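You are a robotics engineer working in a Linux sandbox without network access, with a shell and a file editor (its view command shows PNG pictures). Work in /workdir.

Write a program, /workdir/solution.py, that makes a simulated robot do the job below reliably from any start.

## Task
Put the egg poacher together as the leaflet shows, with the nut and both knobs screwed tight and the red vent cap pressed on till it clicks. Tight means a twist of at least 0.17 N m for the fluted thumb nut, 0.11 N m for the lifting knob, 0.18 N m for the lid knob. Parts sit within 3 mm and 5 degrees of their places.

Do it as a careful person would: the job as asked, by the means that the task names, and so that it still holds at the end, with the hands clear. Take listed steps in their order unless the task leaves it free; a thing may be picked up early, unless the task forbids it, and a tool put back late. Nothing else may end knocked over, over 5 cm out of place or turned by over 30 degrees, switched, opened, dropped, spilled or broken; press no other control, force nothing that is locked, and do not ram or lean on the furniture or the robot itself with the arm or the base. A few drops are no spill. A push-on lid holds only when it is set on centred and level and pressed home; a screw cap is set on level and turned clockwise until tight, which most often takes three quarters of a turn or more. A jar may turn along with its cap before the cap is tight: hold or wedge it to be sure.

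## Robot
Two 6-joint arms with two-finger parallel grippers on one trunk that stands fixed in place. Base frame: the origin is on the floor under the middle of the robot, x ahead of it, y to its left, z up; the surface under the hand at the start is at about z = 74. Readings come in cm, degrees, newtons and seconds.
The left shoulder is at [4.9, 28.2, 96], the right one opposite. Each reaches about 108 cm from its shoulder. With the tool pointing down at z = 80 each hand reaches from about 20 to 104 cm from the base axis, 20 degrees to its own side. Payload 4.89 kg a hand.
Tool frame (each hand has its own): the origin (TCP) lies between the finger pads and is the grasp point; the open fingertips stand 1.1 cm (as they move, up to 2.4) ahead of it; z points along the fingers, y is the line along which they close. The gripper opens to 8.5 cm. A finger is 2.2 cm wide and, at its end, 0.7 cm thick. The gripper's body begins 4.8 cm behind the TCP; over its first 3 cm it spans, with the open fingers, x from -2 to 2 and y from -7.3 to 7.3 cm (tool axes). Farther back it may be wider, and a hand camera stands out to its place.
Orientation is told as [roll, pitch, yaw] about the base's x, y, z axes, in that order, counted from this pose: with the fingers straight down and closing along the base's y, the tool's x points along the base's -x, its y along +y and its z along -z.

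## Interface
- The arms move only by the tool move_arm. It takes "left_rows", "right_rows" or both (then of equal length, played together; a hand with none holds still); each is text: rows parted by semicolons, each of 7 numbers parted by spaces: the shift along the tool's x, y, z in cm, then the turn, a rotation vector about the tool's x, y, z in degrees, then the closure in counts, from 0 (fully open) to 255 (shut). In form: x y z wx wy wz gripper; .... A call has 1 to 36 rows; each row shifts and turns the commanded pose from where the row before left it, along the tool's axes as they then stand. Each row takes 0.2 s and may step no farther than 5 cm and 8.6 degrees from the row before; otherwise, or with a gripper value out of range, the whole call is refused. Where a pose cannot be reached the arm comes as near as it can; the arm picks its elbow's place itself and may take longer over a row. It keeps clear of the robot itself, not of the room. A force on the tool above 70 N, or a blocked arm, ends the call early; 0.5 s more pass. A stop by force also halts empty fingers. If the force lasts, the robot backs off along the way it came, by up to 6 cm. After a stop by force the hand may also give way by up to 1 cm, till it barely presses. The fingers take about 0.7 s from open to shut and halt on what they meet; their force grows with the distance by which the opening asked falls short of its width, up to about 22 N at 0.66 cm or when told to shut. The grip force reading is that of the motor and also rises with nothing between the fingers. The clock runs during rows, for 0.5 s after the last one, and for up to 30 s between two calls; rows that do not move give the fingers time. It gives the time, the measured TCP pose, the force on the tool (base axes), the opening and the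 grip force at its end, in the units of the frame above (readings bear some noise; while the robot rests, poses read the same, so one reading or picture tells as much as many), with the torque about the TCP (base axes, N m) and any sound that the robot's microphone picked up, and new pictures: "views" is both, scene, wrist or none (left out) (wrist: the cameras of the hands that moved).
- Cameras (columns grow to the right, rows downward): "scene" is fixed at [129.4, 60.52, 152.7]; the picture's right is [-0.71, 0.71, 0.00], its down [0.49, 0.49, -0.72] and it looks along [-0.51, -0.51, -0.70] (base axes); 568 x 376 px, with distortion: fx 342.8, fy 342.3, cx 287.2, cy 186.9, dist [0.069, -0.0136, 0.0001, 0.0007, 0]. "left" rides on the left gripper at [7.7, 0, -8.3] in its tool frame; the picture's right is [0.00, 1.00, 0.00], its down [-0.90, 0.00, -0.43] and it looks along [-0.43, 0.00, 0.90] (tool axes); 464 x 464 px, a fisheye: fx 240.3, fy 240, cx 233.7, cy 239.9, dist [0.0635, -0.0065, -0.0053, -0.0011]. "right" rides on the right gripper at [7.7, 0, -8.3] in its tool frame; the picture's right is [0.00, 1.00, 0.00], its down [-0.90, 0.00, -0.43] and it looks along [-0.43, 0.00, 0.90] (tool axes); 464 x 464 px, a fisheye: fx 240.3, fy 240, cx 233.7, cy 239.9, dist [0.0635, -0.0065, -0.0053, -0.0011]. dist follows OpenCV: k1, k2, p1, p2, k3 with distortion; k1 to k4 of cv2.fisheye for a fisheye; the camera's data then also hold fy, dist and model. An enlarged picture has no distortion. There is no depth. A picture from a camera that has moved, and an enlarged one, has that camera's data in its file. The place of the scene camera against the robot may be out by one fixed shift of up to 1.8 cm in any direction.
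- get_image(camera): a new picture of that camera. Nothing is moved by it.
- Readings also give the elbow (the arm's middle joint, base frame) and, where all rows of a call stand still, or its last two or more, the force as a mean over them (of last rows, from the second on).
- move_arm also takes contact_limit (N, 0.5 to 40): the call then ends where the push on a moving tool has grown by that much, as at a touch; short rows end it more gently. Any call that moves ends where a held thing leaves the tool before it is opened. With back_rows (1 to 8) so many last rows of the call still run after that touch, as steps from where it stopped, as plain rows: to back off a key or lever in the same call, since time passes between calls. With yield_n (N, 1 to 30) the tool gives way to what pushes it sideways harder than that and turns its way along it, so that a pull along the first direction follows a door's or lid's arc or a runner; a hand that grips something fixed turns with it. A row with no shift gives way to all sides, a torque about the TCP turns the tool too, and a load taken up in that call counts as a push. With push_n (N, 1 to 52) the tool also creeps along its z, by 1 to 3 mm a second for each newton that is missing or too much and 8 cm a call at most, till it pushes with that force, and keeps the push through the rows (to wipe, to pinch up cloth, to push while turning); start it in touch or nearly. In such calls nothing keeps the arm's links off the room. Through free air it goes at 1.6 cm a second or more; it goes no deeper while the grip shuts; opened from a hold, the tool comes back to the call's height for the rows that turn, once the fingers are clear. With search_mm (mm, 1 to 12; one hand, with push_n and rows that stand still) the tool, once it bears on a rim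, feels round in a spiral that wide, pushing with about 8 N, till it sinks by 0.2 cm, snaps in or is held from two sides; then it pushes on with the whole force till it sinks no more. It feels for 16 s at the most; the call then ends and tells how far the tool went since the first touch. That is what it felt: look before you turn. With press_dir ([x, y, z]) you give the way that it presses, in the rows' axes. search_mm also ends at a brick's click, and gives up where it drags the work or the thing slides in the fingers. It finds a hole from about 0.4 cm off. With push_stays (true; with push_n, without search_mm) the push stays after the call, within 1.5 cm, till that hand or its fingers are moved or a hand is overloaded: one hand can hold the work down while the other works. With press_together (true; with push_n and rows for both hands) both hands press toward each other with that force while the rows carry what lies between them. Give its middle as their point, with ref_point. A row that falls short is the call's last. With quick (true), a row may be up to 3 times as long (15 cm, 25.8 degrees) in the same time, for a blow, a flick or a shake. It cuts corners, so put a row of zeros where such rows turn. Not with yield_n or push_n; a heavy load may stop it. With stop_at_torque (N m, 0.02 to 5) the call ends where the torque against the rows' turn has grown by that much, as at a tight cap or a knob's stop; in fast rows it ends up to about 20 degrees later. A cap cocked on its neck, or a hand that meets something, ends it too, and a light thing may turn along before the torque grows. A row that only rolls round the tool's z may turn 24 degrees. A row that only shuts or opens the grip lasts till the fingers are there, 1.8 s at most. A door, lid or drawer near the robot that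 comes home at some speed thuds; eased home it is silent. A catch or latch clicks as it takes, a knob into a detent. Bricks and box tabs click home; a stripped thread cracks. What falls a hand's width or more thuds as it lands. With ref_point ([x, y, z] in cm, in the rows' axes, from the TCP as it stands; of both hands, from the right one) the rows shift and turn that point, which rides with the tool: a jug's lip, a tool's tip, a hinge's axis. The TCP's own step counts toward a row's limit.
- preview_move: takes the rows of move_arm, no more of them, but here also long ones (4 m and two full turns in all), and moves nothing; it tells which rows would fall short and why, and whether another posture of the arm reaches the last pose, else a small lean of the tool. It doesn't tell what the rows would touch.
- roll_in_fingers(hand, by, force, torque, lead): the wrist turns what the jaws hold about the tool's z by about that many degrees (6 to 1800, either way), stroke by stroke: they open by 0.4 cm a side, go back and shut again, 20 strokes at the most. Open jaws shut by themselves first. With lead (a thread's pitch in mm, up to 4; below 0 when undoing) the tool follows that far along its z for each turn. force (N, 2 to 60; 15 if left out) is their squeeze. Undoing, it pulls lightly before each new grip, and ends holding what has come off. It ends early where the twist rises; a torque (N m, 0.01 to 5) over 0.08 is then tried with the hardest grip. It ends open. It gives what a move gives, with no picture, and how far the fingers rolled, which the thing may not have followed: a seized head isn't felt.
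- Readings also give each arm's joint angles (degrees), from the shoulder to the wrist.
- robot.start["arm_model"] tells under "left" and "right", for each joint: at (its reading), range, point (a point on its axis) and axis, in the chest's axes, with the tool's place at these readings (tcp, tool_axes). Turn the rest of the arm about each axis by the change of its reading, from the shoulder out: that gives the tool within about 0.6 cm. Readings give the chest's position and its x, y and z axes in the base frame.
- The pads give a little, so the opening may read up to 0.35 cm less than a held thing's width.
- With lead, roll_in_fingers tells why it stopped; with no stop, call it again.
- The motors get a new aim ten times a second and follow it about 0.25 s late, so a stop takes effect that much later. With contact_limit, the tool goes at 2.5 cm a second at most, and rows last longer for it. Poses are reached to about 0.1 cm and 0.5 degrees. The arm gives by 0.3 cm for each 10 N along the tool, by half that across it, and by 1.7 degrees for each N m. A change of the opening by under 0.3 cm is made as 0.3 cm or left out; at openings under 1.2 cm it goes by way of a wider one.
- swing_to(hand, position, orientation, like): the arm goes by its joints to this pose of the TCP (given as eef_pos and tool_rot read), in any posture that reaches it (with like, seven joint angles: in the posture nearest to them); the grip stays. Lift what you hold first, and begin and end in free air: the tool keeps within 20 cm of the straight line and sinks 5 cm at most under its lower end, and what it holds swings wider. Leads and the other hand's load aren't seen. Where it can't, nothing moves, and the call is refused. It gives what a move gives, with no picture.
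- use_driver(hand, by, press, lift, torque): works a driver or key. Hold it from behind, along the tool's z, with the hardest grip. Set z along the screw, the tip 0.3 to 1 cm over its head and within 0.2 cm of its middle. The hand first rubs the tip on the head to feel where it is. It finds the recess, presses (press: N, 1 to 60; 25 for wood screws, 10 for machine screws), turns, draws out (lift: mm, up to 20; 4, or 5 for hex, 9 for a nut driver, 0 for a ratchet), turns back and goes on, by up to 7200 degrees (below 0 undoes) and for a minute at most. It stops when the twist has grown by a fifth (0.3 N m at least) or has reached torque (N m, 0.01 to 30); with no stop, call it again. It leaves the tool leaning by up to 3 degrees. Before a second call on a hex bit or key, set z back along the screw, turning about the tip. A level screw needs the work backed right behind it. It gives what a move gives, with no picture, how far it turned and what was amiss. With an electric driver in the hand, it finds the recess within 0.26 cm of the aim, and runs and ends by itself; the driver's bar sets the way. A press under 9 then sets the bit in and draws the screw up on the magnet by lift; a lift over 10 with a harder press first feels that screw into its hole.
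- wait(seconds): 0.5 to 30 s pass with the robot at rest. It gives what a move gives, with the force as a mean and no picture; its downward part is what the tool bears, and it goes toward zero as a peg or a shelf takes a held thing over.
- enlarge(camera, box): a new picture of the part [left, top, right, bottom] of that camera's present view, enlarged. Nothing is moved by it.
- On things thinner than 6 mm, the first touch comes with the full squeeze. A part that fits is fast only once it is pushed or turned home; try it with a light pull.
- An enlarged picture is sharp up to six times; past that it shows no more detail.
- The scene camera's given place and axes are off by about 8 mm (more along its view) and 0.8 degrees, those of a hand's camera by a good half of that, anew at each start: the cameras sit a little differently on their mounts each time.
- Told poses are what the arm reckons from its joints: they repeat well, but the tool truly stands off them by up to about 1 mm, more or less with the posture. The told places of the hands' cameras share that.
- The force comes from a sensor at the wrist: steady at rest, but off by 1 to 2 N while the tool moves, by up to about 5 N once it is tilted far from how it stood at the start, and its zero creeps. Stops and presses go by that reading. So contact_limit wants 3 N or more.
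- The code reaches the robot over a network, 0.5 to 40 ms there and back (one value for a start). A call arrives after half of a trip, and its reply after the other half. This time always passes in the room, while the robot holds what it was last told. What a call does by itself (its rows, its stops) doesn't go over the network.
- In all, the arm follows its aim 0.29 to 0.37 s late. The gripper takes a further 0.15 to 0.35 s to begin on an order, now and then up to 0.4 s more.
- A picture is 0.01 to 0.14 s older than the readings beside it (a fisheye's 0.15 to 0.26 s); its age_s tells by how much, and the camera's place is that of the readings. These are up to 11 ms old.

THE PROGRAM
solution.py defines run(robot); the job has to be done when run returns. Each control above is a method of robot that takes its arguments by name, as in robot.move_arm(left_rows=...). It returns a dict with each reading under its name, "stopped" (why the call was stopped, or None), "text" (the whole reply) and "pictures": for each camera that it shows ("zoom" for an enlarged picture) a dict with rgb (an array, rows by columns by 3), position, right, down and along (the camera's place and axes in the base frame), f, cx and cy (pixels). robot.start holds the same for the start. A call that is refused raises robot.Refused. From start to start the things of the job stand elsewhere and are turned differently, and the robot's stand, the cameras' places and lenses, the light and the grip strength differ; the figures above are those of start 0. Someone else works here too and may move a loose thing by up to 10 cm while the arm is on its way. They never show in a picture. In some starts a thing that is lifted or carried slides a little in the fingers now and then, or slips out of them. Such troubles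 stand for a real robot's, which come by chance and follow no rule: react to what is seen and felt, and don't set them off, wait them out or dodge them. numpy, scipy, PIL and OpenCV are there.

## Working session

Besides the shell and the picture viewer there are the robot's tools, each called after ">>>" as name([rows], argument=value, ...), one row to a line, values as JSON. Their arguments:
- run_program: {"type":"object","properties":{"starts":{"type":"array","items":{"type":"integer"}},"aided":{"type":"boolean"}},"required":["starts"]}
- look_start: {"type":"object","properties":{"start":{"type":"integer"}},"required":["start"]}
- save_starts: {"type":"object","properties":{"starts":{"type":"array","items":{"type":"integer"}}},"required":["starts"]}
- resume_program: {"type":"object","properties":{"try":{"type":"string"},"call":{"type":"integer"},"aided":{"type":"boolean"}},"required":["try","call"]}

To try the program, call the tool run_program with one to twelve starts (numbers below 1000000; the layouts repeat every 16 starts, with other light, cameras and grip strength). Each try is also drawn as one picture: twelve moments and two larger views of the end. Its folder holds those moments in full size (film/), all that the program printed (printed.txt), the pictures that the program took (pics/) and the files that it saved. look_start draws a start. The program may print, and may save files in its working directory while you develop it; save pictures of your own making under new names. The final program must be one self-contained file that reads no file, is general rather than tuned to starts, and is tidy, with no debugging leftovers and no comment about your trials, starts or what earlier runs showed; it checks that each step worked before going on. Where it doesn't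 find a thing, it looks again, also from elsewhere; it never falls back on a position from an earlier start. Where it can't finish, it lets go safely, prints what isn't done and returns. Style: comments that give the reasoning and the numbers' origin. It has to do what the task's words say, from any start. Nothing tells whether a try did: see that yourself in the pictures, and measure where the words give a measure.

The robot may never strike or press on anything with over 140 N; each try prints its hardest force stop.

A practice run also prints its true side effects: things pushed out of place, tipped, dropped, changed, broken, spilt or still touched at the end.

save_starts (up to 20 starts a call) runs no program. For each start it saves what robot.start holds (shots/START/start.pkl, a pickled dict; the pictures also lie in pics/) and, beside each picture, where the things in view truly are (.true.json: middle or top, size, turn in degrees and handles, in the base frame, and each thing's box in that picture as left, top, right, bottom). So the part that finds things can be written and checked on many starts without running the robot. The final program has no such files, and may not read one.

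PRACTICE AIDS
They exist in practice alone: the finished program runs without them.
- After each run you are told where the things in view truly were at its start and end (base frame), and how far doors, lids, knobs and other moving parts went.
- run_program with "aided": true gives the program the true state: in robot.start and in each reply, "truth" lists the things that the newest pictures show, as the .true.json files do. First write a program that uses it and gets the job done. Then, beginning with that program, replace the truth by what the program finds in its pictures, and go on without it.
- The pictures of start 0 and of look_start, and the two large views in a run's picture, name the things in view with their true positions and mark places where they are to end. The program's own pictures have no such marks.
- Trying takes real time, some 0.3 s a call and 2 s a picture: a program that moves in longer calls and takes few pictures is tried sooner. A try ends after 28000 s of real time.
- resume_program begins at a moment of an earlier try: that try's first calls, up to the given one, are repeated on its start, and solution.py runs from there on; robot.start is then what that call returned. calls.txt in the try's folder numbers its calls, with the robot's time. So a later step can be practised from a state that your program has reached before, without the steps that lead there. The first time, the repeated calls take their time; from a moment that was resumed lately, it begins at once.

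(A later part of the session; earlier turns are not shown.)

```bash
cd /workdir; cat dev/x9.py; echo ------; cat dev/hook.py; echo ------; cat dev/tr.py; echo -----; cat dev/lib.py; cat build.py; ls runs/023_start14 runs/023_start8 | head -150
```

```text
# drop test: drop each part, try to find it; save what was seen
NAME={v:k for k,v in KIND.items()}
def truths(kind):
    return [(t['centre'],t.get('tilt'),t['yaw'],t['foot_top_z']) for t in TAP.last.get('truth',[]) if t['name']==NAME[kind]]
_ex=Fitter.examine;CASES=[]
def examine(W,part,view,starts):
    got=[view];vo=W.views_of
    def v2(*a):
        r=vo(*a);got.extend(r);return r
    W.views_of=v2;clue=part.pose
    try: r=_ex(W,part,view,starts)
    finally: del W.views_of
    say('TRUTH',truths(part.kind))
    pickle.dump((part.kind.name,clue,[(v.lens,v.rgb,v.pose,[(s.corners,s.windows,T) for s,T in v.blinds]) for v in got],part.pose,r,truths(part.kind)),open(f'case_{TAP.n}.pkl','wb'))
    return r
Fitter.examine=examine
_se=Fitter.searching
Fitter.searching=lambda W,p:itertools.islice(_se(W,p),2)
def drop(W,part,over,lean,rng):
    moves=W.takes(part);m=moves[0];h=m.hand
    W.take(part,h,m.grip)
    for _ in range(200):
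        if over is None:
            pl=[p for p in W.free_places(part,part.pose) if p[2].max()>5] or W.free_places(part,part.pose);xy=pl[rng.integers(len(pl))][0];z=W.table+8
        else: xy=over[:2,3]+rng.uniform(-7,7,2);z=over[2,3]+2
        T=shift(*xy,z)@level(0,0,0,rng.uniform(0,360))@turn(*(lean*h.grip.hold[:3,1]*rng.choice([-1,1])))@shift(*-part.kind.shape.middle[:2])
        T=raised(T,z-part.kind.shape.lowest(T))
        if W.pose_costs(h,(T@h.hold)[None],FULL_OPENING,[part],W.load_of(h))[0]<1: break
    else: say('no drop pose');T=h.held_pose
    W.travel(h,T@h.hold);h.move_fingers(FULL_OPENING);h.move_fingers(0);say('DROPPED',part.kind.name,pp(T))
    try: W.check_hold(h)
    except Trouble: pass
def assemble(W):
    rng=np.random.default_rng(int(W.the(PAN).pose[0,3]*10));W.random=rng
    for kind,over,lean in PLAN:
        part=min((p for p in W.parts if p.kind is kind and not p.fallen),key=W.ease)
        say('STEP',0,'DROP',kind.name,over and over.name,lean)
        if W.ease(part)>3: continue
        try:
            drop(W,part,over and raised(W.the(over).pose,8),lean,rng)
            for k in range(3):
                try: W.put_right();say('RECOVERED',kind.name,pp(part.pose),truths(kind));break
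                except Trouble as e:
                    if 'not found' in str(e) or k==2: raise
        except Trouble as e:
            say('GAVE UP',kind.name,e,truths(kind))
            for h in W.hands:
                if h.part: h.move_fingers(FULL_OPENING);h.part=None
            part.lost=part.fallen=False
            t=truths(kind)
            if t and kind is not CUP: part.pose=level(*t[0][0][:2],W.table)
Fitter.assemble=assemble
PLAN=[(CAP,None,60),(NUT,None,60),(LIFTING_KNOB,None,60),(LID_KNOB,None,60),(GUARD,None,60),(CUP,None,60),(CUP,PAN,0),(NUT,PAN,0),(HANDLE,PAN,0),(TRIVET,PAN,0),(PLATE,PAN,0),(LID,PAN,0),(GUARD,LID,0),(LID_KNOB,LID,0)]
------

# ======================= DEV HOOK =======================
import sys, os, pickle, json, time
class Tap:
    def __init__(s, robot):
        s.r = robot; s.start = robot.start; s.Refused = robot.Refused; s.n = 0; s.log = open('log.txt', 'w', buffering=1); s.t = 0; s.rec = []
    def __getattr__(s, name):
        def f(**k):
            t0 = time.time()
            r = getattr(s.r, name)(**k); s.n += 1; s.t = r.get('t', s.t); s.last = r
            h = k.get('hand') or ('left' if 'left_rows' in k else 'right' if 'right_rows' in k else None)
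            o = {a: b for a, b in k.items() if not a.endswith('_rows')}
            n = len(k[h + '_rows'].split(';')) if name == 'move_arm' else ''
            x = ''
            if h: x = f"{h[0]} p{r[h+'_eef_pos']} r{r[h+'_tool_rot']} F{r[h+'_contact_force']} T{r[h+'_wrist_torque']} op{r[h+'_opening']}".replace(', ', ' ')
            extra = ''
            if name not in ('enlarge', 'get_image'):
                extra = ' | '.join(l for l in r['text'].split('\n') if l and not l.startswith(('left joints','right joints','left_', 'right_', 't:', 'chest', 'truth')))[:400]
            say(f"  #{s.n} t{s.t} {name}{n} {o or ''} {x} {extra}")
            s.rec.append((name, k, {a: ({c: {d: e for d, e in p.items() if d != 'rgb'} for c, p in b.items()} if a == 'pictures' else b) for a, b in r.items()}))
            return r
        return f
def say(*a):
    print(*a, file=TAP.log)
def pp(T): return f"({T[0,3]:.2f} {T[1,3]:.2f} {T[2,3]:.2f} y{yaw_of(T):.1f} t{tilt_of(T):.1f})"
def p6(T): return '[' + ' '.join(f'{v:.2f}' for v in six_of(T)) + ']'
KIND = {'poacher pan':PAN,'pan handle':HANDLE,'three-armed trivet':TRIVET,'cup plate':PLATE,'poaching cup':CUP,'poacher lid':LID,'finger guard':GUARD,'fluted thumb nut':NUT,'lifting knob':LIFTING_KNOB,'lid knob':LID_KNOB,'vent cap':CAP,'leaflet':LEAFLET}
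def true_pose(t):
    k=KIND[t['name']];T=level(t['centre'][0],t['centre'][1],t['foot_top_z'][0],t['yaw'])
    if k is PAN: return T@shift(-2.8)
    if k is HANDLE: return T@shift(-7.8)
    if k is TRIVET: return T@shift(0,-1.98)
    if k is LID: return T@turn(z=-90)
    if k is LEAFLET: return T@turn(z=-90)@shift(9.55)
    if k is LIFTING_KNOB: return T@turn(z=30)
    return T
def overlay(view, items, tag):
    im = cv2.convertScaleAbs(np.ascontiguousarray(view.rgb[:, :, ::-1]), alpha=1.3)
    for (shape, pose), col in zip(items, [(0,255,0),(255,0,255),(255,255,0),(0,255,255)]*4):
        for u in view.outline(shape, pose, 300)[1]: im[int(round(u[1])), int(round(u[0]))] = col
    cv2.putText(im, tag, (3, 14), 0, 0.5, (0, 255, 255), 1)
    cv2.imwrite(f'ov_{TAP.n:03d}_{tag.split()[0]}.jpg', im)
------
# tracing of the real program (dev only)
def wrapm(cls,name,before=None,after=None):
    f=getattr(cls,name)
    def g(self,*a,**k):
        if before: say(before(self,*a,**k))
        t0=time.time()
        try: r=f(self,*a,**k)
        except Trouble as e:
            if not getattr(e,'said',0): say('TROUBLE in',name,':',e);e.said=1
            raise
        if after: say(after(self,r,*a,**k),f'({time.time()-t0:.0f}s)')
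        return r
    setattr(cls,name,g)
_locate=locate
def locate(kind,views,pose,span,sweep=0.0,sigma=UPRIGHT):
    p,sh=_locate(kind,views,pose,span,sweep,sigma)
    who=sys._getframe(1).f_code.co_name
    if who=='measure': who=sys._getframe(2).f_code.co_name
    if who not in('identify','survey'):
        say('see',who,kind.name,pp(p),'moved',p6(inv(pose)@p),f'share {sh:.2f}')
        for i,v in enumerate(views): overlay(v,[(kind.shape,p)],f'{who}{i} {kind.name} {sh:.2f}')
    return p,sh
wrapm(Fitter,'survey',after=lambda W,r:f'SURVEY table {W.table:.2f} '+'; '.join(p.kind.name+pp(p.pose) for p in W.parts)+' mounts '+' '.join(p6(h.mount) for h in W.hands))
wrapm(Fitter,'scan',after=lambda W,r,*a:'scan '+' '.join(f'{f.part.kind.name}{pp(f.part.pose)}{f.merit:.2f}' for f in r))
wrapm(Fitter,'take',lambda W,p,h,g:f'TAKE {p.kind.name} {pp(p.pose)} {h.name} lean {180-tilt_of(p.pose@g.hold):.0f} cost {g.cost:.1f} width {g.width} fits {g.fits}',lambda W,r,p,h,g:'hold vs grip '+p6(inv(g.hold)@h.hold)+' bias '+p6(h.bias))
wrapm(Fitter,'inspect',after=lambda W,r,p:f'INSPECT {p.kind.name} {p6(inv(p.base.pose@p.seat)@p.pose)} -> {r}');wrapm(Fitter,'adjust',lambda W,h,s:'ADJUST');wrapm(Fitter,'find_pan_again',lambda W:'FIND PAN')
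wrapm(Fitter,'see_hold',after=lambda W,r,h:f'slid {r:.2f} hold vs grip '+p6(inv(h.grip.hold)@h.hold))
wrapm(Fitter,'put_down',lambda W,h,p,*a:f'PUT {h.part.kind.name} {pp(p)} {h.name} lean {180-tilt_of(p@h.hold):.0f}')
wrapm(Fitter,'lower',after=lambda W,r,h,*a:f'LOWERED {h.part.kind.name} left {r:.2f} push {h.push:.1f}')
wrapm(Fitter,'screw',lambda W,h,*a:'SCREW')
wrapm(Fitter,'tighten',lambda W,h,t,z:f'TIGHTEN zero {z}',lambda W,r,*a:f'TIGHT {r}')
wrapm(Fitter,'find_again',lambda W,p:f'FIND {p.kind.name}',lambda W,r,p:f'FOUND {pp(p.pose)}')
wrapm(Fitter,'fetch');wrapm(Fitter,'insert');wrapm(Fitter,'press_cap',lambda *a:'PRESS',lambda W,r,c:f'PRESSED {c.fast}');wrapm(Fitter,'finish');wrapm(Fitter,'put_right')
wrapm(Fitter,'clues',after=lambda W,r,v,p:'CLUES '+' '.join(pp(x) for x in r))
wrapm(Fitter,'examine',lambda W,p,v,s:'EXAMINE '+' '.join(pp(x) for x in s[:4]),lambda W,r,p,*a:f'EXAMINED {r} {pp(p.pose)} fallen {p.fallen}')
wrapm(Fitter,'sweeps',lambda W,p:f'SWEEPS {p.kind.name} {pp(p.pose)}',lambda W,r,p:f'strokes {r and len(r.poses)}')
wrapm(Fitter,'stand',after=lambda W,r,p,t:f'STAND {len(t)} takes, cost {r.cost:.1f} {pp(r.goal)}')
wrapm(Fitter,'unscrew',lambda *a:'UNSCREW');wrapm(Fitter,'install');wrapm(Fitter,'clear_hands',lambda W:'CLEAR')
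_ev=evidence
def evidence(shape,views,pose):
    r=_ev(shape,views,pose);say(f'    ev {pp(pose)} {r[0]:.0f} {r[1]:.2f}');return r
_do=Fitter.install
def do_step(W,step):
    n=sum(p.base is not None for p in W.parts)
    say('STEP',n,step.kind.name,'call',TAP.n,'t',TAP.t)
    if not any(h.part for h in W.hands):
        pickle.dump(([(h.mount,h.closure,h.camera) for h in W.hands],[(p.kind.name,p.pose,p.base and W.parts.index(p.base)) for p in W.parts],W.table,W.bare),open(f'state_{TAP.n+BASE}.pkl','wb'))
    return _do(W,step)
Fitter.install=do_step
BASE=0
_run=run
def run(robot):
    global TAP,STEPS,BASE
    TAP=robot=Tap(robot)
    if 'arm_model' not in robot.start or robot.start['t']>0:
        f=open('/workdir/dev/resume.txt').read().split()[0];BASE=int(f.split('_')[-1][:-4])
        hs,ps,table,bare=pickle.load(open('/workdir/runs/'+f,'rb'))
        st=pickle.load(open(f"/workdir/shots/{int(f.split('start')[1].split('/')[0])%16}/start.pkl",'rb'))
        now=robot.wait(seconds=0.5)
        pics={n:robot.get_image(camera=n)['pictures'][n] for n in('left','right')}
        robot.start={**st,**now,'pictures':pics}
        def survey(W):
            K={k.name:k for k in KIND.values()};W.table,W.bare=table,bare;W.parts=[Part(K[n],p) for n,p,b in ps]
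            for p,(_,_,b) in zip(W.parts,ps):
                if b is not None: p.checked=p.fast=True;p.base=W.parts[b];p.base.riders.append(p);p.seat=min(STEP_OF[p.kind].seats[:4 if p.kind is CUP else 1],key=lambda s:flat_gap(p.base.pose@s,p.pose))
            if W.the(NUT).base: W.the(PAN).look=HANDLED_PAN
            W.bare=W.bare.reshape(-1,2)
            for h,(m,c,cam) in zip(W.hands,hs): h.mount,h.closure=m,c
        Fitter.survey=survey
    _run(robot)
-----
import sys,glob,json,os
sys.path.insert(0,'/workdir/dev')
for f in sorted(glob.glob('/workdir/src/[0-8]*.py')): exec(compile(open(f).read(),f,'exec'))
from mont import mont
from scipy.spatial import cKDTree
def load(f):
    d=json.load(open(f.replace('.png','.json')))
    d={k:(np.array(v) if isinstance(v,list) else v) for k,v in d.items()}
    d['rgb']=np.ascontiguousarray(cv2.imread(f)[:,:,::-1])
    return d
def draw(view,items,gain=1.3,col=(0,255,0),count=500):
    im=cv2.convertScaleAbs(np.ascontiguousarray(view.rgb[:,:,::-1]),alpha=gain)
    for shape,pose in items:
        p,uv,n=view.outline(shape,pose,count)
        for u in uv: 
            im[int(round(u[1])),int(round(u[0]))]=col
    return im
def fitdims(make,par,free,views,pose,sigma=ANY_HEIGHT,mount=None,reaches=(14,10,7,5,4,3,3,2.5),sp=0.3):
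    par=dict(par);first=pose;p0=dict(par)
    for reach in reaches:
        sh=make(**par);pert=[make(**{**par,k:par[k]+0.01}) for k in free]
        O=[];W=[];J=[]
        for v in views:
            if mount is not None: v.pose=v.told@mount
            o,w,a,b=edge_terms(sh,v,pose,reach)
            if not len(o): continue
            pts,uv,n=v.outline(sh,pose,400)
            eye=apply(inv(pose),v.pose[:3,3]);cols=[]
            for s2 in pert:
                q,al=s2.edge_points(eye,0.01);d,i=cKDTree(q).query(pts)
                cols.append(np.where(d<0.03,((v.pixels(apply(pose,q[i]))-uv)*n).sum(1)/0.01,0))
            O.append(o);W.append(w);J.append(np.c_[a,b,np.array(cols).T.reshape(len(o),-1)])
        O,W,J=map(np.concatenate,(O,W,J))
        sg=np.r_[sigma,[0.5 if mount is not None else 1e-5]*6,[sp]*len(free)]
        st=robust_step(O,W,J,reach,sg,np.r_[six_of(inv(first)@pose),six_of(mount) if mount is not None else np.zeros(6),[par[k]-p0[k] for k in free]])
        pose=pose@nudge(st[:6])
        if mount is not None: mount=mount@nudge(st[6:12])
        for k,d in zip(free,st[12:]): par[k]+=d
    print({k:round(float(par[k]),3) for k in free},'pose',pose[:3,3].round(3),round(yaw_of(pose),2),'share',np.mean(W*(abs(O)<1.3)).round(2),'med',np.median(abs(O[W>.5])).round(2), '' if mount is None else six_of(mount).round(3))
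    return par,pose,mount
import sys,glob
s=''.join(open(f).read() for f in sorted(glob.glob('/workdir/src/[0-9]*.py'))).rstrip()+'\n'
for f in sys.argv[1:]: s+=open('/workdir/dev/'+f+'.py').read()
open('/workdir/solution.py','w').write(s)
compile(s,'solution.py','exec')
runs/023_start14:
calls.txt
case_112.pkl
case_133.pkl
case_159.pkl
case_88.pkl
film
film.png
log.txt
ov_070_seize0.jpg
ov_074_seize0.jpg
ov_088_examine0.jpg
ov_088_examine1.jpg
ov_088_examine2.jpg
ov_090_seize0.jpg
ov_094_seize0.jpg
ov_097_see_hold0.jpg
ov_112_examine0.jpg
ov_112_examine1.jpg
ov_112_examine2.jpg
ov_114_seize0.jpg
ov_118_seize0.jpg
ov_133_examine0.jpg
ov_133_examine1.jpg
ov_133_examine2.jpg
ov_136_seize0.jpg
ov_140_seize0.jpg
ov_144_see_hold0.jpg
ov_159_examine0.jpg
ov_159_examine1.jpg
ov_159_examine2.jpg
ov_161_seize0.jpg
pics
printed.txt
solution.py

runs/023_start8:
calls.txt
case_112.pkl
case_134.pkl
case_157.pkl
case_178.pkl
case_204.pkl
case_226.pkl
case_245.pkl
case_263.pkl
case_287.pkl
case_307.pkl
case_319.pkl
case_341.pkl
case_365.pkl
case_386.pkl
case_411.pkl
case_429.pkl
case_455.pkl
case_465.pkl
case_490.pkl
case_84.pkl
case_88.pkl
film
film.png
log.txt
ov_067_seize0.jpg
ov_071_seize0.jpg
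ov_084_examine0.jpg
ov_084_examine1.jpg
ov_084_examine2.jpg
ov_088_examine0.jpg
ov_088_examine1.jpg
ov_088_examine2.jpg
ov_093_seize0.jpg
ov_097_seize0.jpg
ov_112_examine0.jpg
ov_112_examine1.jpg
ov_112_examine2.jpg
ov_116_seize0.jpg
ov_120_seize0.jpg
ov_134_examine0.jpg
ov_134_examine1.jpg
ov_134_examine2.jpg
ov_136_seize0.jpg
ov_140_seize0.jpg
ov_144_see_hold0.jpg
ov_157_examine0.jpg
ov_157_examine1.jpg
ov_157_examine2.jpg
ov_159_seize0.jpg
ov_163_seize0.jpg
ov_178_examine0.jpg
ov_178_examine1.jpg
ov_178_examine2.jpg
ov_180_seize0.jpg
ov_184_seize0.jpg
ov_188_see_hold0.jpg
ov_204_examine0.jpg
ov_204_examine1.jpg
ov_204_examine2.jpg
ov_207_seize0.jpg
ov_211_seize0.jpg
ov_226_examine0.jpg
ov_226_examine1.jpg
ov_226_examine2.jpg
ov_228_seize0.jpg
ov_233_seize0.jpg
ov_245_examine0.jpg
ov_245_examine1.jpg
ov_245_examine2.jpg
ov_247_seize0.jpg
ov_251_seize0.jpg
ov_263_examine0.jpg
ov_263_examine1.jpg
ov_263_examine2.jpg
ov_266_seize0.jpg
ov_270_seize0.jpg
ov_274_see_hold0.jpg
ov_287_examine0.jpg
ov_287_examine1.jpg
ov_287_examine2.jpg
ov_290_seize0.jpg
ov_292_seize0.jpg
ov_296_seize0.jpg
ov_307_examine0.jpg
ov_307_examine1.jpg
ov_307_examine2.jpg
ov_319_examine0.jpg
ov_319_examine1.jpg
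ov_319_examine2.jpg
ov_322_seize0.jpg
ov_326_seize0.jpg
ov_341_examine0.jpg
ov_341_examine1.jpg
ov_341_examine2.jpg
ov_343_seize0.jpg
ov_347_seize0.jpg
ov_350_see_hold0.jpg
ov_365_examine0.jpg
ov_365_examine1.jpg
ov_365_examine2.jpg
ov_367_seize0.jpg
ov_371_seize0.jpg
ov_386_examine0.jpg
ov_386_examine1.jpg
ov_386_examine2.jpg
ov_389_seize0.jpg
ov_393_seize0.jpg
ov_396_see_hold0.jpg
ov_411_examine0.jpg
ov_411_examine1.jpg
ov_411_examine2.jpg
ov_413_seize0.jpg
```

```bash
cd /workdir; for r in 023_start14 023_start8; do echo == $r; grep -v "^  #\|    ev\|^see \|^scan\|^SURVEY\|^slid\|^hold\|^EXAMINE (" runs/$r/log.txt | cut -c1-220; done
```

```text
== 023_start14
STEP 0 DROP vent cap None 60
TAKE vent cap (56.10 16.04 73.96 y-0.0 t0.0) left lean 0 cost 0.0 width 1.8 fits True
DROPPED vent cap (66.41 30.77 82.74 y-33.5 t60.0)
FIND vent cap
CLUES (80.94 24.70 73.96 y-0.0 t0.0) (82.14 25.00 73.96 y-0.0 t0.0) (81.24 25.90 73.96 y-0.0 t0.0) (0s)
EXAMINED True (81.31 24.62 74.82 y5.9 t90.7) fallen True (14s)
TRUTH [([82.2, 24.6, 74.9], 90, -83.0, [73.6, 76.2])]
FOUND (81.31 24.62 74.82 y5.9 t90.7) (23s)
STAND 11 takes, cost 3.1 (81.41 24.77 74.34 y66.8 t25.0) (0s)
TAKE vent cap (81.31 24.62 74.82 y5.9 t90.7) left lean 18 cost 1.1 width 1.8 fits False
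PUT vent cap (81.41 24.77 74.34 y66.8 t25.0) left lean 47
LOWERED vent cap left -0.02 push 1.1 (8s)
FIND vent cap
CLUES (81.02 24.56 73.96 y-0.0 t0.0) (80.12 23.66 73.96 y-0.0 t0.0) (79.82 24.86 73.96 y-0.0 t0.0) (0s)
EXAMINED True (81.28 24.39 73.96 y-16.0 t0.0) fallen False (15s)
TRUTH [([81.3, 24.3, 74.8], 0, -52.0, [74.0, 75.7])]
FOUND (81.28 24.39 73.96 y-16.0 t0.0) (24s)
RECOVERED vent cap (81.28 24.39 73.96 y-16.0 t0.0) [([81.3, 24.3, 74.8], 0, -52.0, [74.0, 75.7])]
STEP 0 DROP nut None 60
TAKE nut (60.22 40.62 73.96 y22.8 t0.0) left lean 0 cost 0.0 width 2.45 fits True
DROPPED nut (54.41 -23.23 82.65 y-116.4 t60.0)
FIND nut
CLUES (56.90 -19.31 73.96 y-0.0 t0.0) (23.60 -39.71 73.96 y-0.0 t0.0) (23.60 -41.81 73.96 y-0.0 t0.0) (0s)
EXAMINED True (57.41 -19.60 76.32 y166.1 t177.3) fallen True (13s)
TRUTH [([57.3, -19.6, 75.2], 180, -13.0, [74.0, 76.5])]
FOUND (57.41 -19.60 76.32 y166.1 t177.3) (21s)
STAND 117 takes, cost 2.8 (54.41 -26.23 75.20 y3.3 t90.0) (0s)
TAKE nut (57.41 -19.60 76.32 y166.1 t177.3) right lean 18 cost 1.3 width 2.45 fits False
PUT nut (54.41 -26.23 75.20 y3.3 t90.0) right lean 69
LOWERED nut left 0.15 push 0.1 (6s)
FIND nut
CLUES (50.17 -31.49 73.96 y-0.0 t0.0) (38.20 -23.74 74.21 y-0.0 t0.0) (49.87 -22.19 73.96 y-0.0 t0.0) (0s)
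EXAMINED True (52.50 -25.64 72.52 y-9.1 t3.2) fallen True (13s)
TRUTH [([53.1, -25.7, 75.3], 95, 92.0, [73.6, 76.9])]
FOUND (52.50 -25.64 72.52 y-9.1 t3.2) (21s)
STAND 67 takes, cost 1.9 (51.41 -26.23 73.96 y-9.1 t0.0) (3s)
TAKE nut (52.50 -25.64 72.52 y-9.1 t3.2) right lean 0 cost 0.9 width 2.45 fits False
TROUBLE in take : the nut is not where it was
FIND nut
CLUES (23.77 -15.48 73.96 y-0.0 t0.0) (23.47 -25.08 73.96 y-0.0 t0.0) (38.78 -23.64 74.21 y-0.0 t0.0) (0s)
== 023_start8
STEP 0 DROP vent cap None 60
TAKE vent cap (74.48 12.23 73.97 y-0.0 t0.0) right lean 0 cost 0.0 width 1.8 fits True
DROPPED vent cap (74.65 23.86 82.75 y48.6 t60.0)
FIND vent cap
CLUES (66.81 15.55 73.97 y-0.0 t0.0) (0s)
EXAMINED False (67.56 15.23 74.63 y9.5 t81.2) fallen True (17s)
TRUTH [([66.9, 15.1, 74.9], 90, 112.0, [73.9, 75.9])]
EXAMINED False (74.90 26.70 72.39 y-14.0 t14.4) fallen True (20s)
TRUTH [([66.9, 15.1, 74.9], 90, 112.0, [73.9, 75.9])]
CLUES (66.95 14.77 73.97 y-0.0 t0.0) (0s)
TROUBLE in find_again : the vent cap was not found again
GAVE UP vent cap the vent cap was not found again [([66.9, 15.1, 74.9], 90, 112.0, [73.9, 75.9])]
STEP 0 DROP nut None 60
TAKE nut (77.42 40.85 73.97 y15.4 t0.0) left lean 0 cost 0.0 width 2.45 fits False
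DROPPED nut (74.65 32.86 82.66 y-62.0 t60.0)
FIND nut
CLUES (69.91 36.75 73.97 y-0.0 t0.0) (69.14 36.51 76.72 y-0.0 t0.0) (68.11 28.05 73.97 y-0.0 t0.0) (74.11 31.05 73.97 y-0.0 t0.0) (0s)
EXAMINED True (68.82 36.75 75.56 y-2.8 t71.5) fallen True (14s)
TRUTH [([75.3, 31.6, 75.3], 95, -58.0, [73.9, 76.6])]
FOUND (68.82 36.75 75.56 y-2.8 t71.5) (24s)
TROUBLE in stand : no way was found to set the nut down
TROUBLE in stand : no way was found to set the nut down
TROUBLE in stand : no way was found to set the nut down
GAVE UP nut no way was found to set the nut down [([75.3, 31.6, 75.3], 95, -58.0, [73.9, 76.6])]
STEP 0 DROP lifting knob None 60
TAKE lifting knob (49.45 36.30 73.97 y18.1 t0.0) right lean 0 cost 0.0 width 2.55 fits False
DROPPED lifting knob (83.65 8.86 82.75 y140.6 t60.0)
FIND lifting knob
CLUES (84.79 14.08 73.97 y-0.0 t0.0) (0s)
EXAMINED True (84.60 15.79 74.76 y-6.5 t72.5) fallen True (18s)
TRUTH [([85.4, 14.9, 75.2], 71, 79.0, [73.2, 77.2])]
FOUND (84.60 15.79 74.76 y-6.5 t72.5) (25s)
STAND 18 takes, cost 3.1 (77.65 17.86 73.97 y143.5 t0.0) (0s)
TAKE lifting knob (84.60 15.79 74.76 y-6.5 t72.5) left lean 6 cost 0.1 width 2.55 fits False
PUT lifting knob (77.65 17.86 73.97 y143.5 t0.0) left lean 67
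LOWERED lifting knob left 0.00 push 0.7 (6s)
FIND lifting knob
CLUES (77.31 17.96 73.97 y-0.0 t0.0) (0s)
EXAMINED True (77.59 17.86 73.97 y139.5 t0.0) fallen False (13s)
TRUTH [([77.6, 17.8, 75.2], 0, -131.0, [74.0, 76.5])]
FOUND (77.59 17.86 73.97 y139.5 t0.0) (19s)
RECOVERED lifting knob (77.59 17.86 73.97 y139.5 t0.0) [([77.6, 17.8, 75.2], 0, -131.0, [74.0, 76.5])]
STEP 0 DROP lid knob None 60
TAKE lid knob (61.33 -25.15 73.97 y-0.0 t0.0) left lean 0 cost 0.0 width 4.0 fits True
DROPPED lid knob (83.65 35.86 82.87 y-80.9 t60.0)
FIND lid knob
CLUES (79.91 34.78 73.97 y-0.0 t0.0) (98.51 59.08 73.97 y-0.0 t0.0) (98.51 43.48 73.97 y-0.0 t0.0) (0s)
EXAMINED True (80.62 33.53 76.94 y169.4 t178.4) fallen True (13s)
TRUTH []
FOUND (80.62 33.53 76.94 y169.4 t178.4) (20s)
STAND 92 takes, cost 3.7 (74.65 47.86 75.96 y98.0 t90.0) (0s)
TAKE lid knob (80.62 33.53 76.94 y169.4 t178.4) left lean 24 cost 1.4 width 4.0 fits False
PUT lid knob (74.65 47.86 75.96 y98.0 t90.0) left lean 67
LOWERED lid knob left -0.12 push -0.1 (7s)
FIND lid knob
CLUES (72.74 47.70 73.97 y-0.0 t0.0) (62.54 42.60 73.97 y-0.0 t0.0) (69.14 39.60 73.97 y-0.0 t0.0) (68.93 39.79 74.72 y-0.0 t0.0) (0s)
EXAMINED True (68.56 37.07 74.58 y-0.3 t62.5) fallen True (14s)
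TRUTH [([73.7, 47.7, 75.6], 63, 68.0, [72.6, 78.6])]
FOUND (68.56 37.07 74.58 y-0.3 t62.5) (22s)
TROUBLE in stand : no way was found to set the lid knob down
TROUBLE in stand : no way was found to set the lid knob down
TROUBLE in stand : no way was found to set the lid knob down
GAVE UP lid knob no way was found to set the lid knob down [([73.7, 47.7, 75.6], 63, 68.0, [72.6, 78.6])]
STEP 0 DROP finger guard None 60
TAKE finger guard (49.33 -1.07 73.97 y-0.0 t0.0) right lean 0 cost 0.0 width 2.2 fits True
DROPPED finger guard (83.65 5.86 84.39 y-108.0 t60.0)
FIND finger guard
CLUES (84.31 8.29 73.97 y-0.0 t0.0) (82.21 0.79 73.97 y-0.0 t0.0) (77.71 6.49 73.97 y-0.0 t0.0) (0s)
EXAMINED True (84.44 8.39 73.97 y-16.1 t0.0) fallen False (17s)
TRUTH [([84.5, 8.4, 74.6], 0, -17.0, [74.0, 75.2])]
FOUND (84.44 8.39 73.97 y-16.1 t0.0) (25s)
RECOVERED finger guard (84.44 8.39 73.97 y-16.1 t0.0) [([84.5, 8.4, 74.6], 0, -17.0, [74.0, 75.2])]
STEP 0 DROP cup None 60
TAKE cup (87.36 22.72 73.97 y175.1 t0.0) left lean 0 cost 0.0 width 6.8 fits False
DROPPED cup (53.65 -3.14 83.62 y-130.7 t60.0)
FIND cup
CLUES (55.49 -3.01 73.97 y-0.0 t0.0) (0s)
EXAMINED True (55.76 -2.83 73.97 y-178.2 t0.0) fallen False (16s)
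TRUTH [([65.3, 36.8, 76.4], 0, 77.0, [74.0, 78.8]), ([63.9, 48.0, 76.4], 0, 130.0, [74.0, 78.8]), ([55.8, -2.8, 76.4], 0, -179.0, [74.0, 78.8]), ([72.3, 68.9, 76.4], 0, 103.0, [74.0, 78.8])]
FOUND (55.76 -2.83 73.97 y-178.2 t0.0) (22s)
RECOVERED cup (55.76 -2.83 73.97 y-178.2 t0.0) [([65.3, 36.8, 76.4], 0, 77.0, [74.0, 78.8]), ([63.9, 48.0, 76.4], 0, 130.0, [74.0, 78.8]), ([55.8, -2.8, 76.4], 0, -179.0, [74.0, 78.8]), ([72.3, 68.9, 76.4], 0, 103.0, [74
STEP 0 DROP cup pan 0
TAKE cup (55.76 -2.83 73.97 y-178.2 t0.0) left lean 0 cost 0.0 width 6.8 fits False
DROPPED cup (58.32 21.84 83.97 y-125.5 t0.0)
FIND cup
CLUES (59.85 19.38 73.97 y-0.0 t0.0) (0s)
EXAMINED True (59.45 19.61 74.43 y177.8 t0.1) fallen True (16s)
TRUTH [([65.3, 36.8, 76.4], 0, 77.0, [74.0, 78.8]), ([63.9, 48.0, 76.4], 0, 130.0, [74.0, 78.8]), ([59.5, 19.6, 76.9], 0, 178.0, [74.5, 79.3]), ([72.3, 68.9, 76.4], 0, 103.0, [74.0, 78.8])]
FOUND (59.45 19.61 74.43 y177.8 t0.1) (21s)
STAND 337 takes, cost 2.5 (53.65 -3.14 73.97 y27.8 t0.0) (7s)
TAKE cup (59.45 19.61 74.43 y177.8 t0.1) right lean 0 cost 0.0 width 1.8 fits True
PUT cup (53.65 -3.14 73.97 y27.8 t0.0) right lean 0
LOWERED cup left -0.09 push 0.5 (7s)
FIND cup
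CLUES (53.75 -2.98 73.97 y-0.0 t0.0) (0s)
EXAMINED True (53.63 -3.20 73.97 y27.3 t0.0) fallen False (15s)
TRUTH [([65.3, 36.8, 76.4], 0, 77.0, [74.0, 78.8]), ([63.9, 48.0, 76.4], 0, 130.0, [74.0, 78.8]), ([53.7, -3.2, 76.4], 0, 27.0, [74.0, 78.8]), ([72.3, 68.9, 76.4], 0, 103.0, [74.0, 78.8])]
FOUND (53.63 -3.20 73.97 y27.3 t0.0) (19s)
RECOVERED cup (53.63 -3.20 73.97 y27.3 t0.0) [([65.3, 36.8, 76.4], 0, 77.0, [74.0, 78.8]), ([63.9, 48.0, 76.4], 0, 130.0, [74.0, 78.8]), ([53.7, -3.2, 76.4], 0, 27.0, [74.0, 78.8]), ([72.3, 68.9, 76.4], 0, 103.0, [74.0, 
STEP 0 DROP nut pan 0
TAKE nut (75.30 31.60 73.97 y0.0 t0.0) left lean 0 cost 0.0 width 2.45 fits False
TROUBLE in take : the nut is not where it was
GAVE UP nut the nut is not where it was [([75.3, 31.6, 75.3], 95, -58.0, [73.9, 76.6])]
STEP 0 DROP handle pan 0
TAKE handle (55.25 58.34 73.97 y-4.8 t0.0) left lean 0 cost 0.0 width 2.45 fits True
DROPPED handle (59.99 1.58 83.97 y82.6 t0.0)
FIND handle
CLUES  (0s)
EXAMINED False (58.84 21.24 85.36 y-122.7 t25.2) fallen True (10s)
TRUTH [([56.8, 14.8, 75.3], 0, 59.0, [74.5, 76.1])]
CLUES (61.26 -2.16 73.97 y144.0 t0.0) (23.03 0.61 74.22 y-0.0 t0.0) (32.97 0.08 87.72 y-0.0 t0.0) (69.31 -2.36 80.72 y144.0 t0.0) (0s)
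EXAMINED True (22.28 1.02 72.82 y0.8 t2.5) fallen True (13s)
TRUTH [([56.8, 14.8, 75.3], 0, 59.0, [74.5, 76.1])]
FOUND (22.28 1.02 72.82 y0.8 t2.5) (43s)
TROUBLE in stand : no way was found to set the handle down
TROUBLE in stand : no way was found to set the handle down
TROUBLE in stand : no way was found to set the handle down
GAVE UP handle no way was found to set the handle down [([56.8, 14.8, 75.3], 0, 59.0, [74.5, 76.1])]
STEP 0 DROP trivet pan 0
TAKE trivet (38.66 57.72 73.97 y83.3 t0.0) left lean 0 cost 0.0 width 1.8 fits True
DROPPED trivet (55.64 19.95 83.97 y167.1 t0.0)
FIND trivet
CLUES (51.10 26.31 73.97 y24.0 t0.0) (49.98 26.01 78.22 y24.0 t0.0) (21.70 17.91 73.97 y54.0 t0.0) (0s)
EXAMINED True (56.53 20.88 79.99 y51.4 t26.2) fallen True (12s)
TRUTH [([58.3, 20.2, 83.0], 26, -69.0, [75.9, 90.2])]
FOUND (56.53 20.88 79.99 y51.4 t26.2) (26s)
STAND 661 takes, cost 1.3 (46.64 44.56 73.97 y81.4 t0.0) (0s)
TAKE trivet (56.53 20.88 79.99 y51.4 t26.2) left lean 26 cost 0.0 width 1.8 fits True
PUT trivet (46.64 44.56 73.97 y81.4 t0.0) left lean 0
LOWERED trivet left -0.02 push -0.3 (8s)
FIND trivet
CLUES (46.81 44.88 73.97 y78.0 t0.0) (22.81 40.38 73.97 y36.0 t0.0) (16.51 62.28 73.97 y114.0 t0.0) (0s)
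EXAMINED True (46.60 44.51 73.97 y81.1 t0.0) fallen False (12s)
TRUTH [([47.9, 46.1, 76.9], 0, -39.0, [74.0, 79.8])]
FOUND (46.60 44.51 73.97 y81.1 t0.0) (20s)
RECOVERED trivet (46.60 44.51 73.97 y81.1 t0.0) [([47.9, 46.1, 76.9], 0, -39.0, [74.0, 79.8])]
STEP 0 DROP plate pan 0
TAKE plate (40.18 -17.05 73.97 y67.2 t0.0) left lean 0 cost 0.0 width 2.05 fits True
DROPPED plate (49.19 12.06 83.97 y120.3 t0.0)
FIND plate
CLUES (23.90 14.57 74.22 y80.0 t0.0) (19.88 1.02 73.97 y70.0 t0.0) (45.68 13.92 73.97 y10.0 t0.0) (0s)
EXAMINED True (49.02 12.10 80.91 y30.1 t0.2) fallen True (12s)
TRUTH [([49.1, 12.1, 81.9], 0, -60.0, [81.0, 82.8])]
FOUND (49.02 12.10 80.91 y30.1 t0.2) (23s)
STAND 232 takes, cost 2.3 (41.65 -15.14 73.97 y0.1 t0.0) (0s)
TAKE plate (49.02 12.10 80.91 y30.1 t0.2) right lean 0 cost 0.0 width 2.05 fits True
PUT plate (41.65 -15.14 73.97 y0.1 t0.0) right lean 0
LOWERED plate left -0.02 push 2.0 (10s)
FIND plate
CLUES (41.56 -15.46 73.97 y-0.0 t0.0) (16.96 -18.76 73.97 y-0.0 t0.0) (46.96 -45.46 73.97 y10.0 t0.0) (0s)
EXAMINED True (41.57 -15.14 73.97 y0.5 t0.0) fallen False (11s)
TRUTH [([41.6, -15.2, 74.9], 0, -89.0, [74.0, 75.8])]
FOUND (41.57 -15.14 73.97 y0.5 t0.0) (18s)
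RECOVERED plate (41.57 -15.14 73.97 y0.5 t0.0) [([41.6, -15.2, 74.9], 0, -89.0, [74.0, 75.8])]
STEP 0 DROP lid pan 0
TAKE lid (73.08 -8.77 73.97 y104.7 t0.0) right lean 0 cost 0.0 width 2.6 fits True
DROPPED lid (54.66 18.81 83.97 y70.9 t0.0)
FIND lid
CLUES (48.71 20.93 80.72 y-0.0 t0.0) (0s)
EXAMINED False (55.42 14.69 80.11 y-161.7 t8.2) fallen True (13s)
TRUTH [([47.8, 22.4, 81.7], 33, 149.0, [72.7, 90.6])]
CLUES (70.78 6.41 74.97 y-0.0 t0.0) (69.81 6.24 79.72 y-0.0 t0.0) (0s)
TROUBLE in find_again : the lid was not found again
GAVE UP lid the lid was not found again [([47.8, 22.4, 81.7], 33, 149.0, [72.7, 90.6])]
STEP 0 DROP finger guard lid 0
TAKE finger guard (84.44 8.39 73.97 y-16.1 t0.0) left lean 0 cost 0.0 width 2.2 fits True
DROPPED finger guard (49.83 19.66 83.97 y10.8 t0.0)
FIND finger guard
CLUES (20.50 0.14 73.97 y-0.0 t0.0) (24.22 28.62 74.22 y-0.0 t0.0) (19.60 4.34 73.97 y-0.0 t0.0) (0s)
EXAMINED False (49.53 15.72 80.02 y-67.4 t164.5) fallen True (13s)
TRUTH [([49.2, 20.3, 83.6], 17, 8.0, [81.9, 85.4])]
CLUES (44.36 9.26 73.97 y-0.0 t0.0) (12.56 13.76 73.97 y-0.0 t0.0) (13.16 38.06 73.97 y-0.0 t0.0) (0s)
EXAMINED True (49.35 20.20 83.02 y-9.6 t16.4) fallen True (13s)
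TRUTH [([49.2, 20.3, 83.6], 17, 8.0, [81.9, 85.4])]
FOUND (49.35 20.20 83.02 y-9.6 t16.4) (43s)
STAND 626 takes, cost 1.1 (68.65 26.86 73.97 y-9.6 t0.0) (2s)
TAKE finger guard (49.35 20.20 83.02 y-9.6 t16.4) left lean 16 cost 0.0 width 2.2 fits True
PUT finger guard (68.65 26.86 73.97 y-9.6 t0.0) left lean 0
LOWERED finger guard left 0.02 push 0.6 (7s)
FIND finger guard
CLUES (68.36 26.80 73.97 y-0.0 t0.0) (40.98 11.29 74.97 y-0.0 t0.0) (38.81 14.64 74.22 y-0.0 t0.0) (40.11 15.87 76.47 y-0.0 t0.0) (0s)
EXAMINED True (68.63 26.83 73.97 y-10.2 t0.0) fallen False (13s)
TRUTH [([68.7, 26.8, 74.6], 0, 6.0, [74.0, 75.2])]
FOUND (68.63 26.83 73.97 y-10.2 t0.0) (21s)
RECOVERED finger guard (68.63 26.83 73.97 y-10.2 t0.0) [([68.7, 26.8, 74.6], 0, 6.0, [74.0, 75.2])]
STEP 0 DROP lid knob lid 0
TAKE lid knob (73.70 47.70 73.97 y0.0 t0.0) left lean 0 cost 0.0 width 4.0 fits True
TROUBLE in take : the lid knob is not where it was
GAVE UP lid knob the lid knob is not where it was [([73.7, 47.7, 75.6], 63, 68.0, [72.6, 78.6])]
CLEAR
```

```bash
cd /workdir; ls runs; grep -l "slipped\|left the tool\|leaves the tool\|has left" runs/*/log.txt; grep -h -i "slipped\|thud\|has left" runs/0[01]*/log.txt runs/02[0-2]*/log.txt | cut -c1-330 | head -40
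```

```text
002_start0
003_start0
004_start0
005_start0
006_start0
007_start0
008_start14
009_start14
010_start14
011_start14
012_start14
013_start14
014_start14
015_start16
015_start17
015_start18
015_start19
016_start19
016_start20
016_start21
016_start22
016_start23
016_start24
016_start25
016_start26
016_start27
016_start29
016_start31
017_start28
017_start30
018_start32
018_start33
018_start34
018_start35
018_start36
018_start46
019_start37
019_start38
019_start43
019_start45
021_start36
021_start37
021_start38
022_start10
022_start6
023_start14
023_start8
runs/018_start32/log.txt
runs/019_start37/log.txt
runs/019_start45/log.txt
TROUBLE in screw : the nut has slipped out of the fingers
  #481 t950.7 move_arm5  l p[73.39 -7.12 85.74] r[0.1 0.1 -11.8] F[-0.5 1.4 1.4] T[-0.17 -0.07 0.0] op3.4 heard: thud
TROUBLE in take : the cup has slipped out of the fingers
TROUBLE in take : the cup has slipped out of the fingers
TROUBLE in put_right : the cup has slipped out of the fingers
  #529 t1031.3 move_arm23  r p[61.33 9.55 87.4] r[0.5 0.0 26.9] F[0.7 0.7 -0.1] T[-0.13 0.12 0.0] op0.0 heard: thud | stopped in row 7 (right hand): the held thing left the tool; the commanded pose is now the measured one
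TROUBLE in put_right : the vent cap has slipped out of the fingers
```

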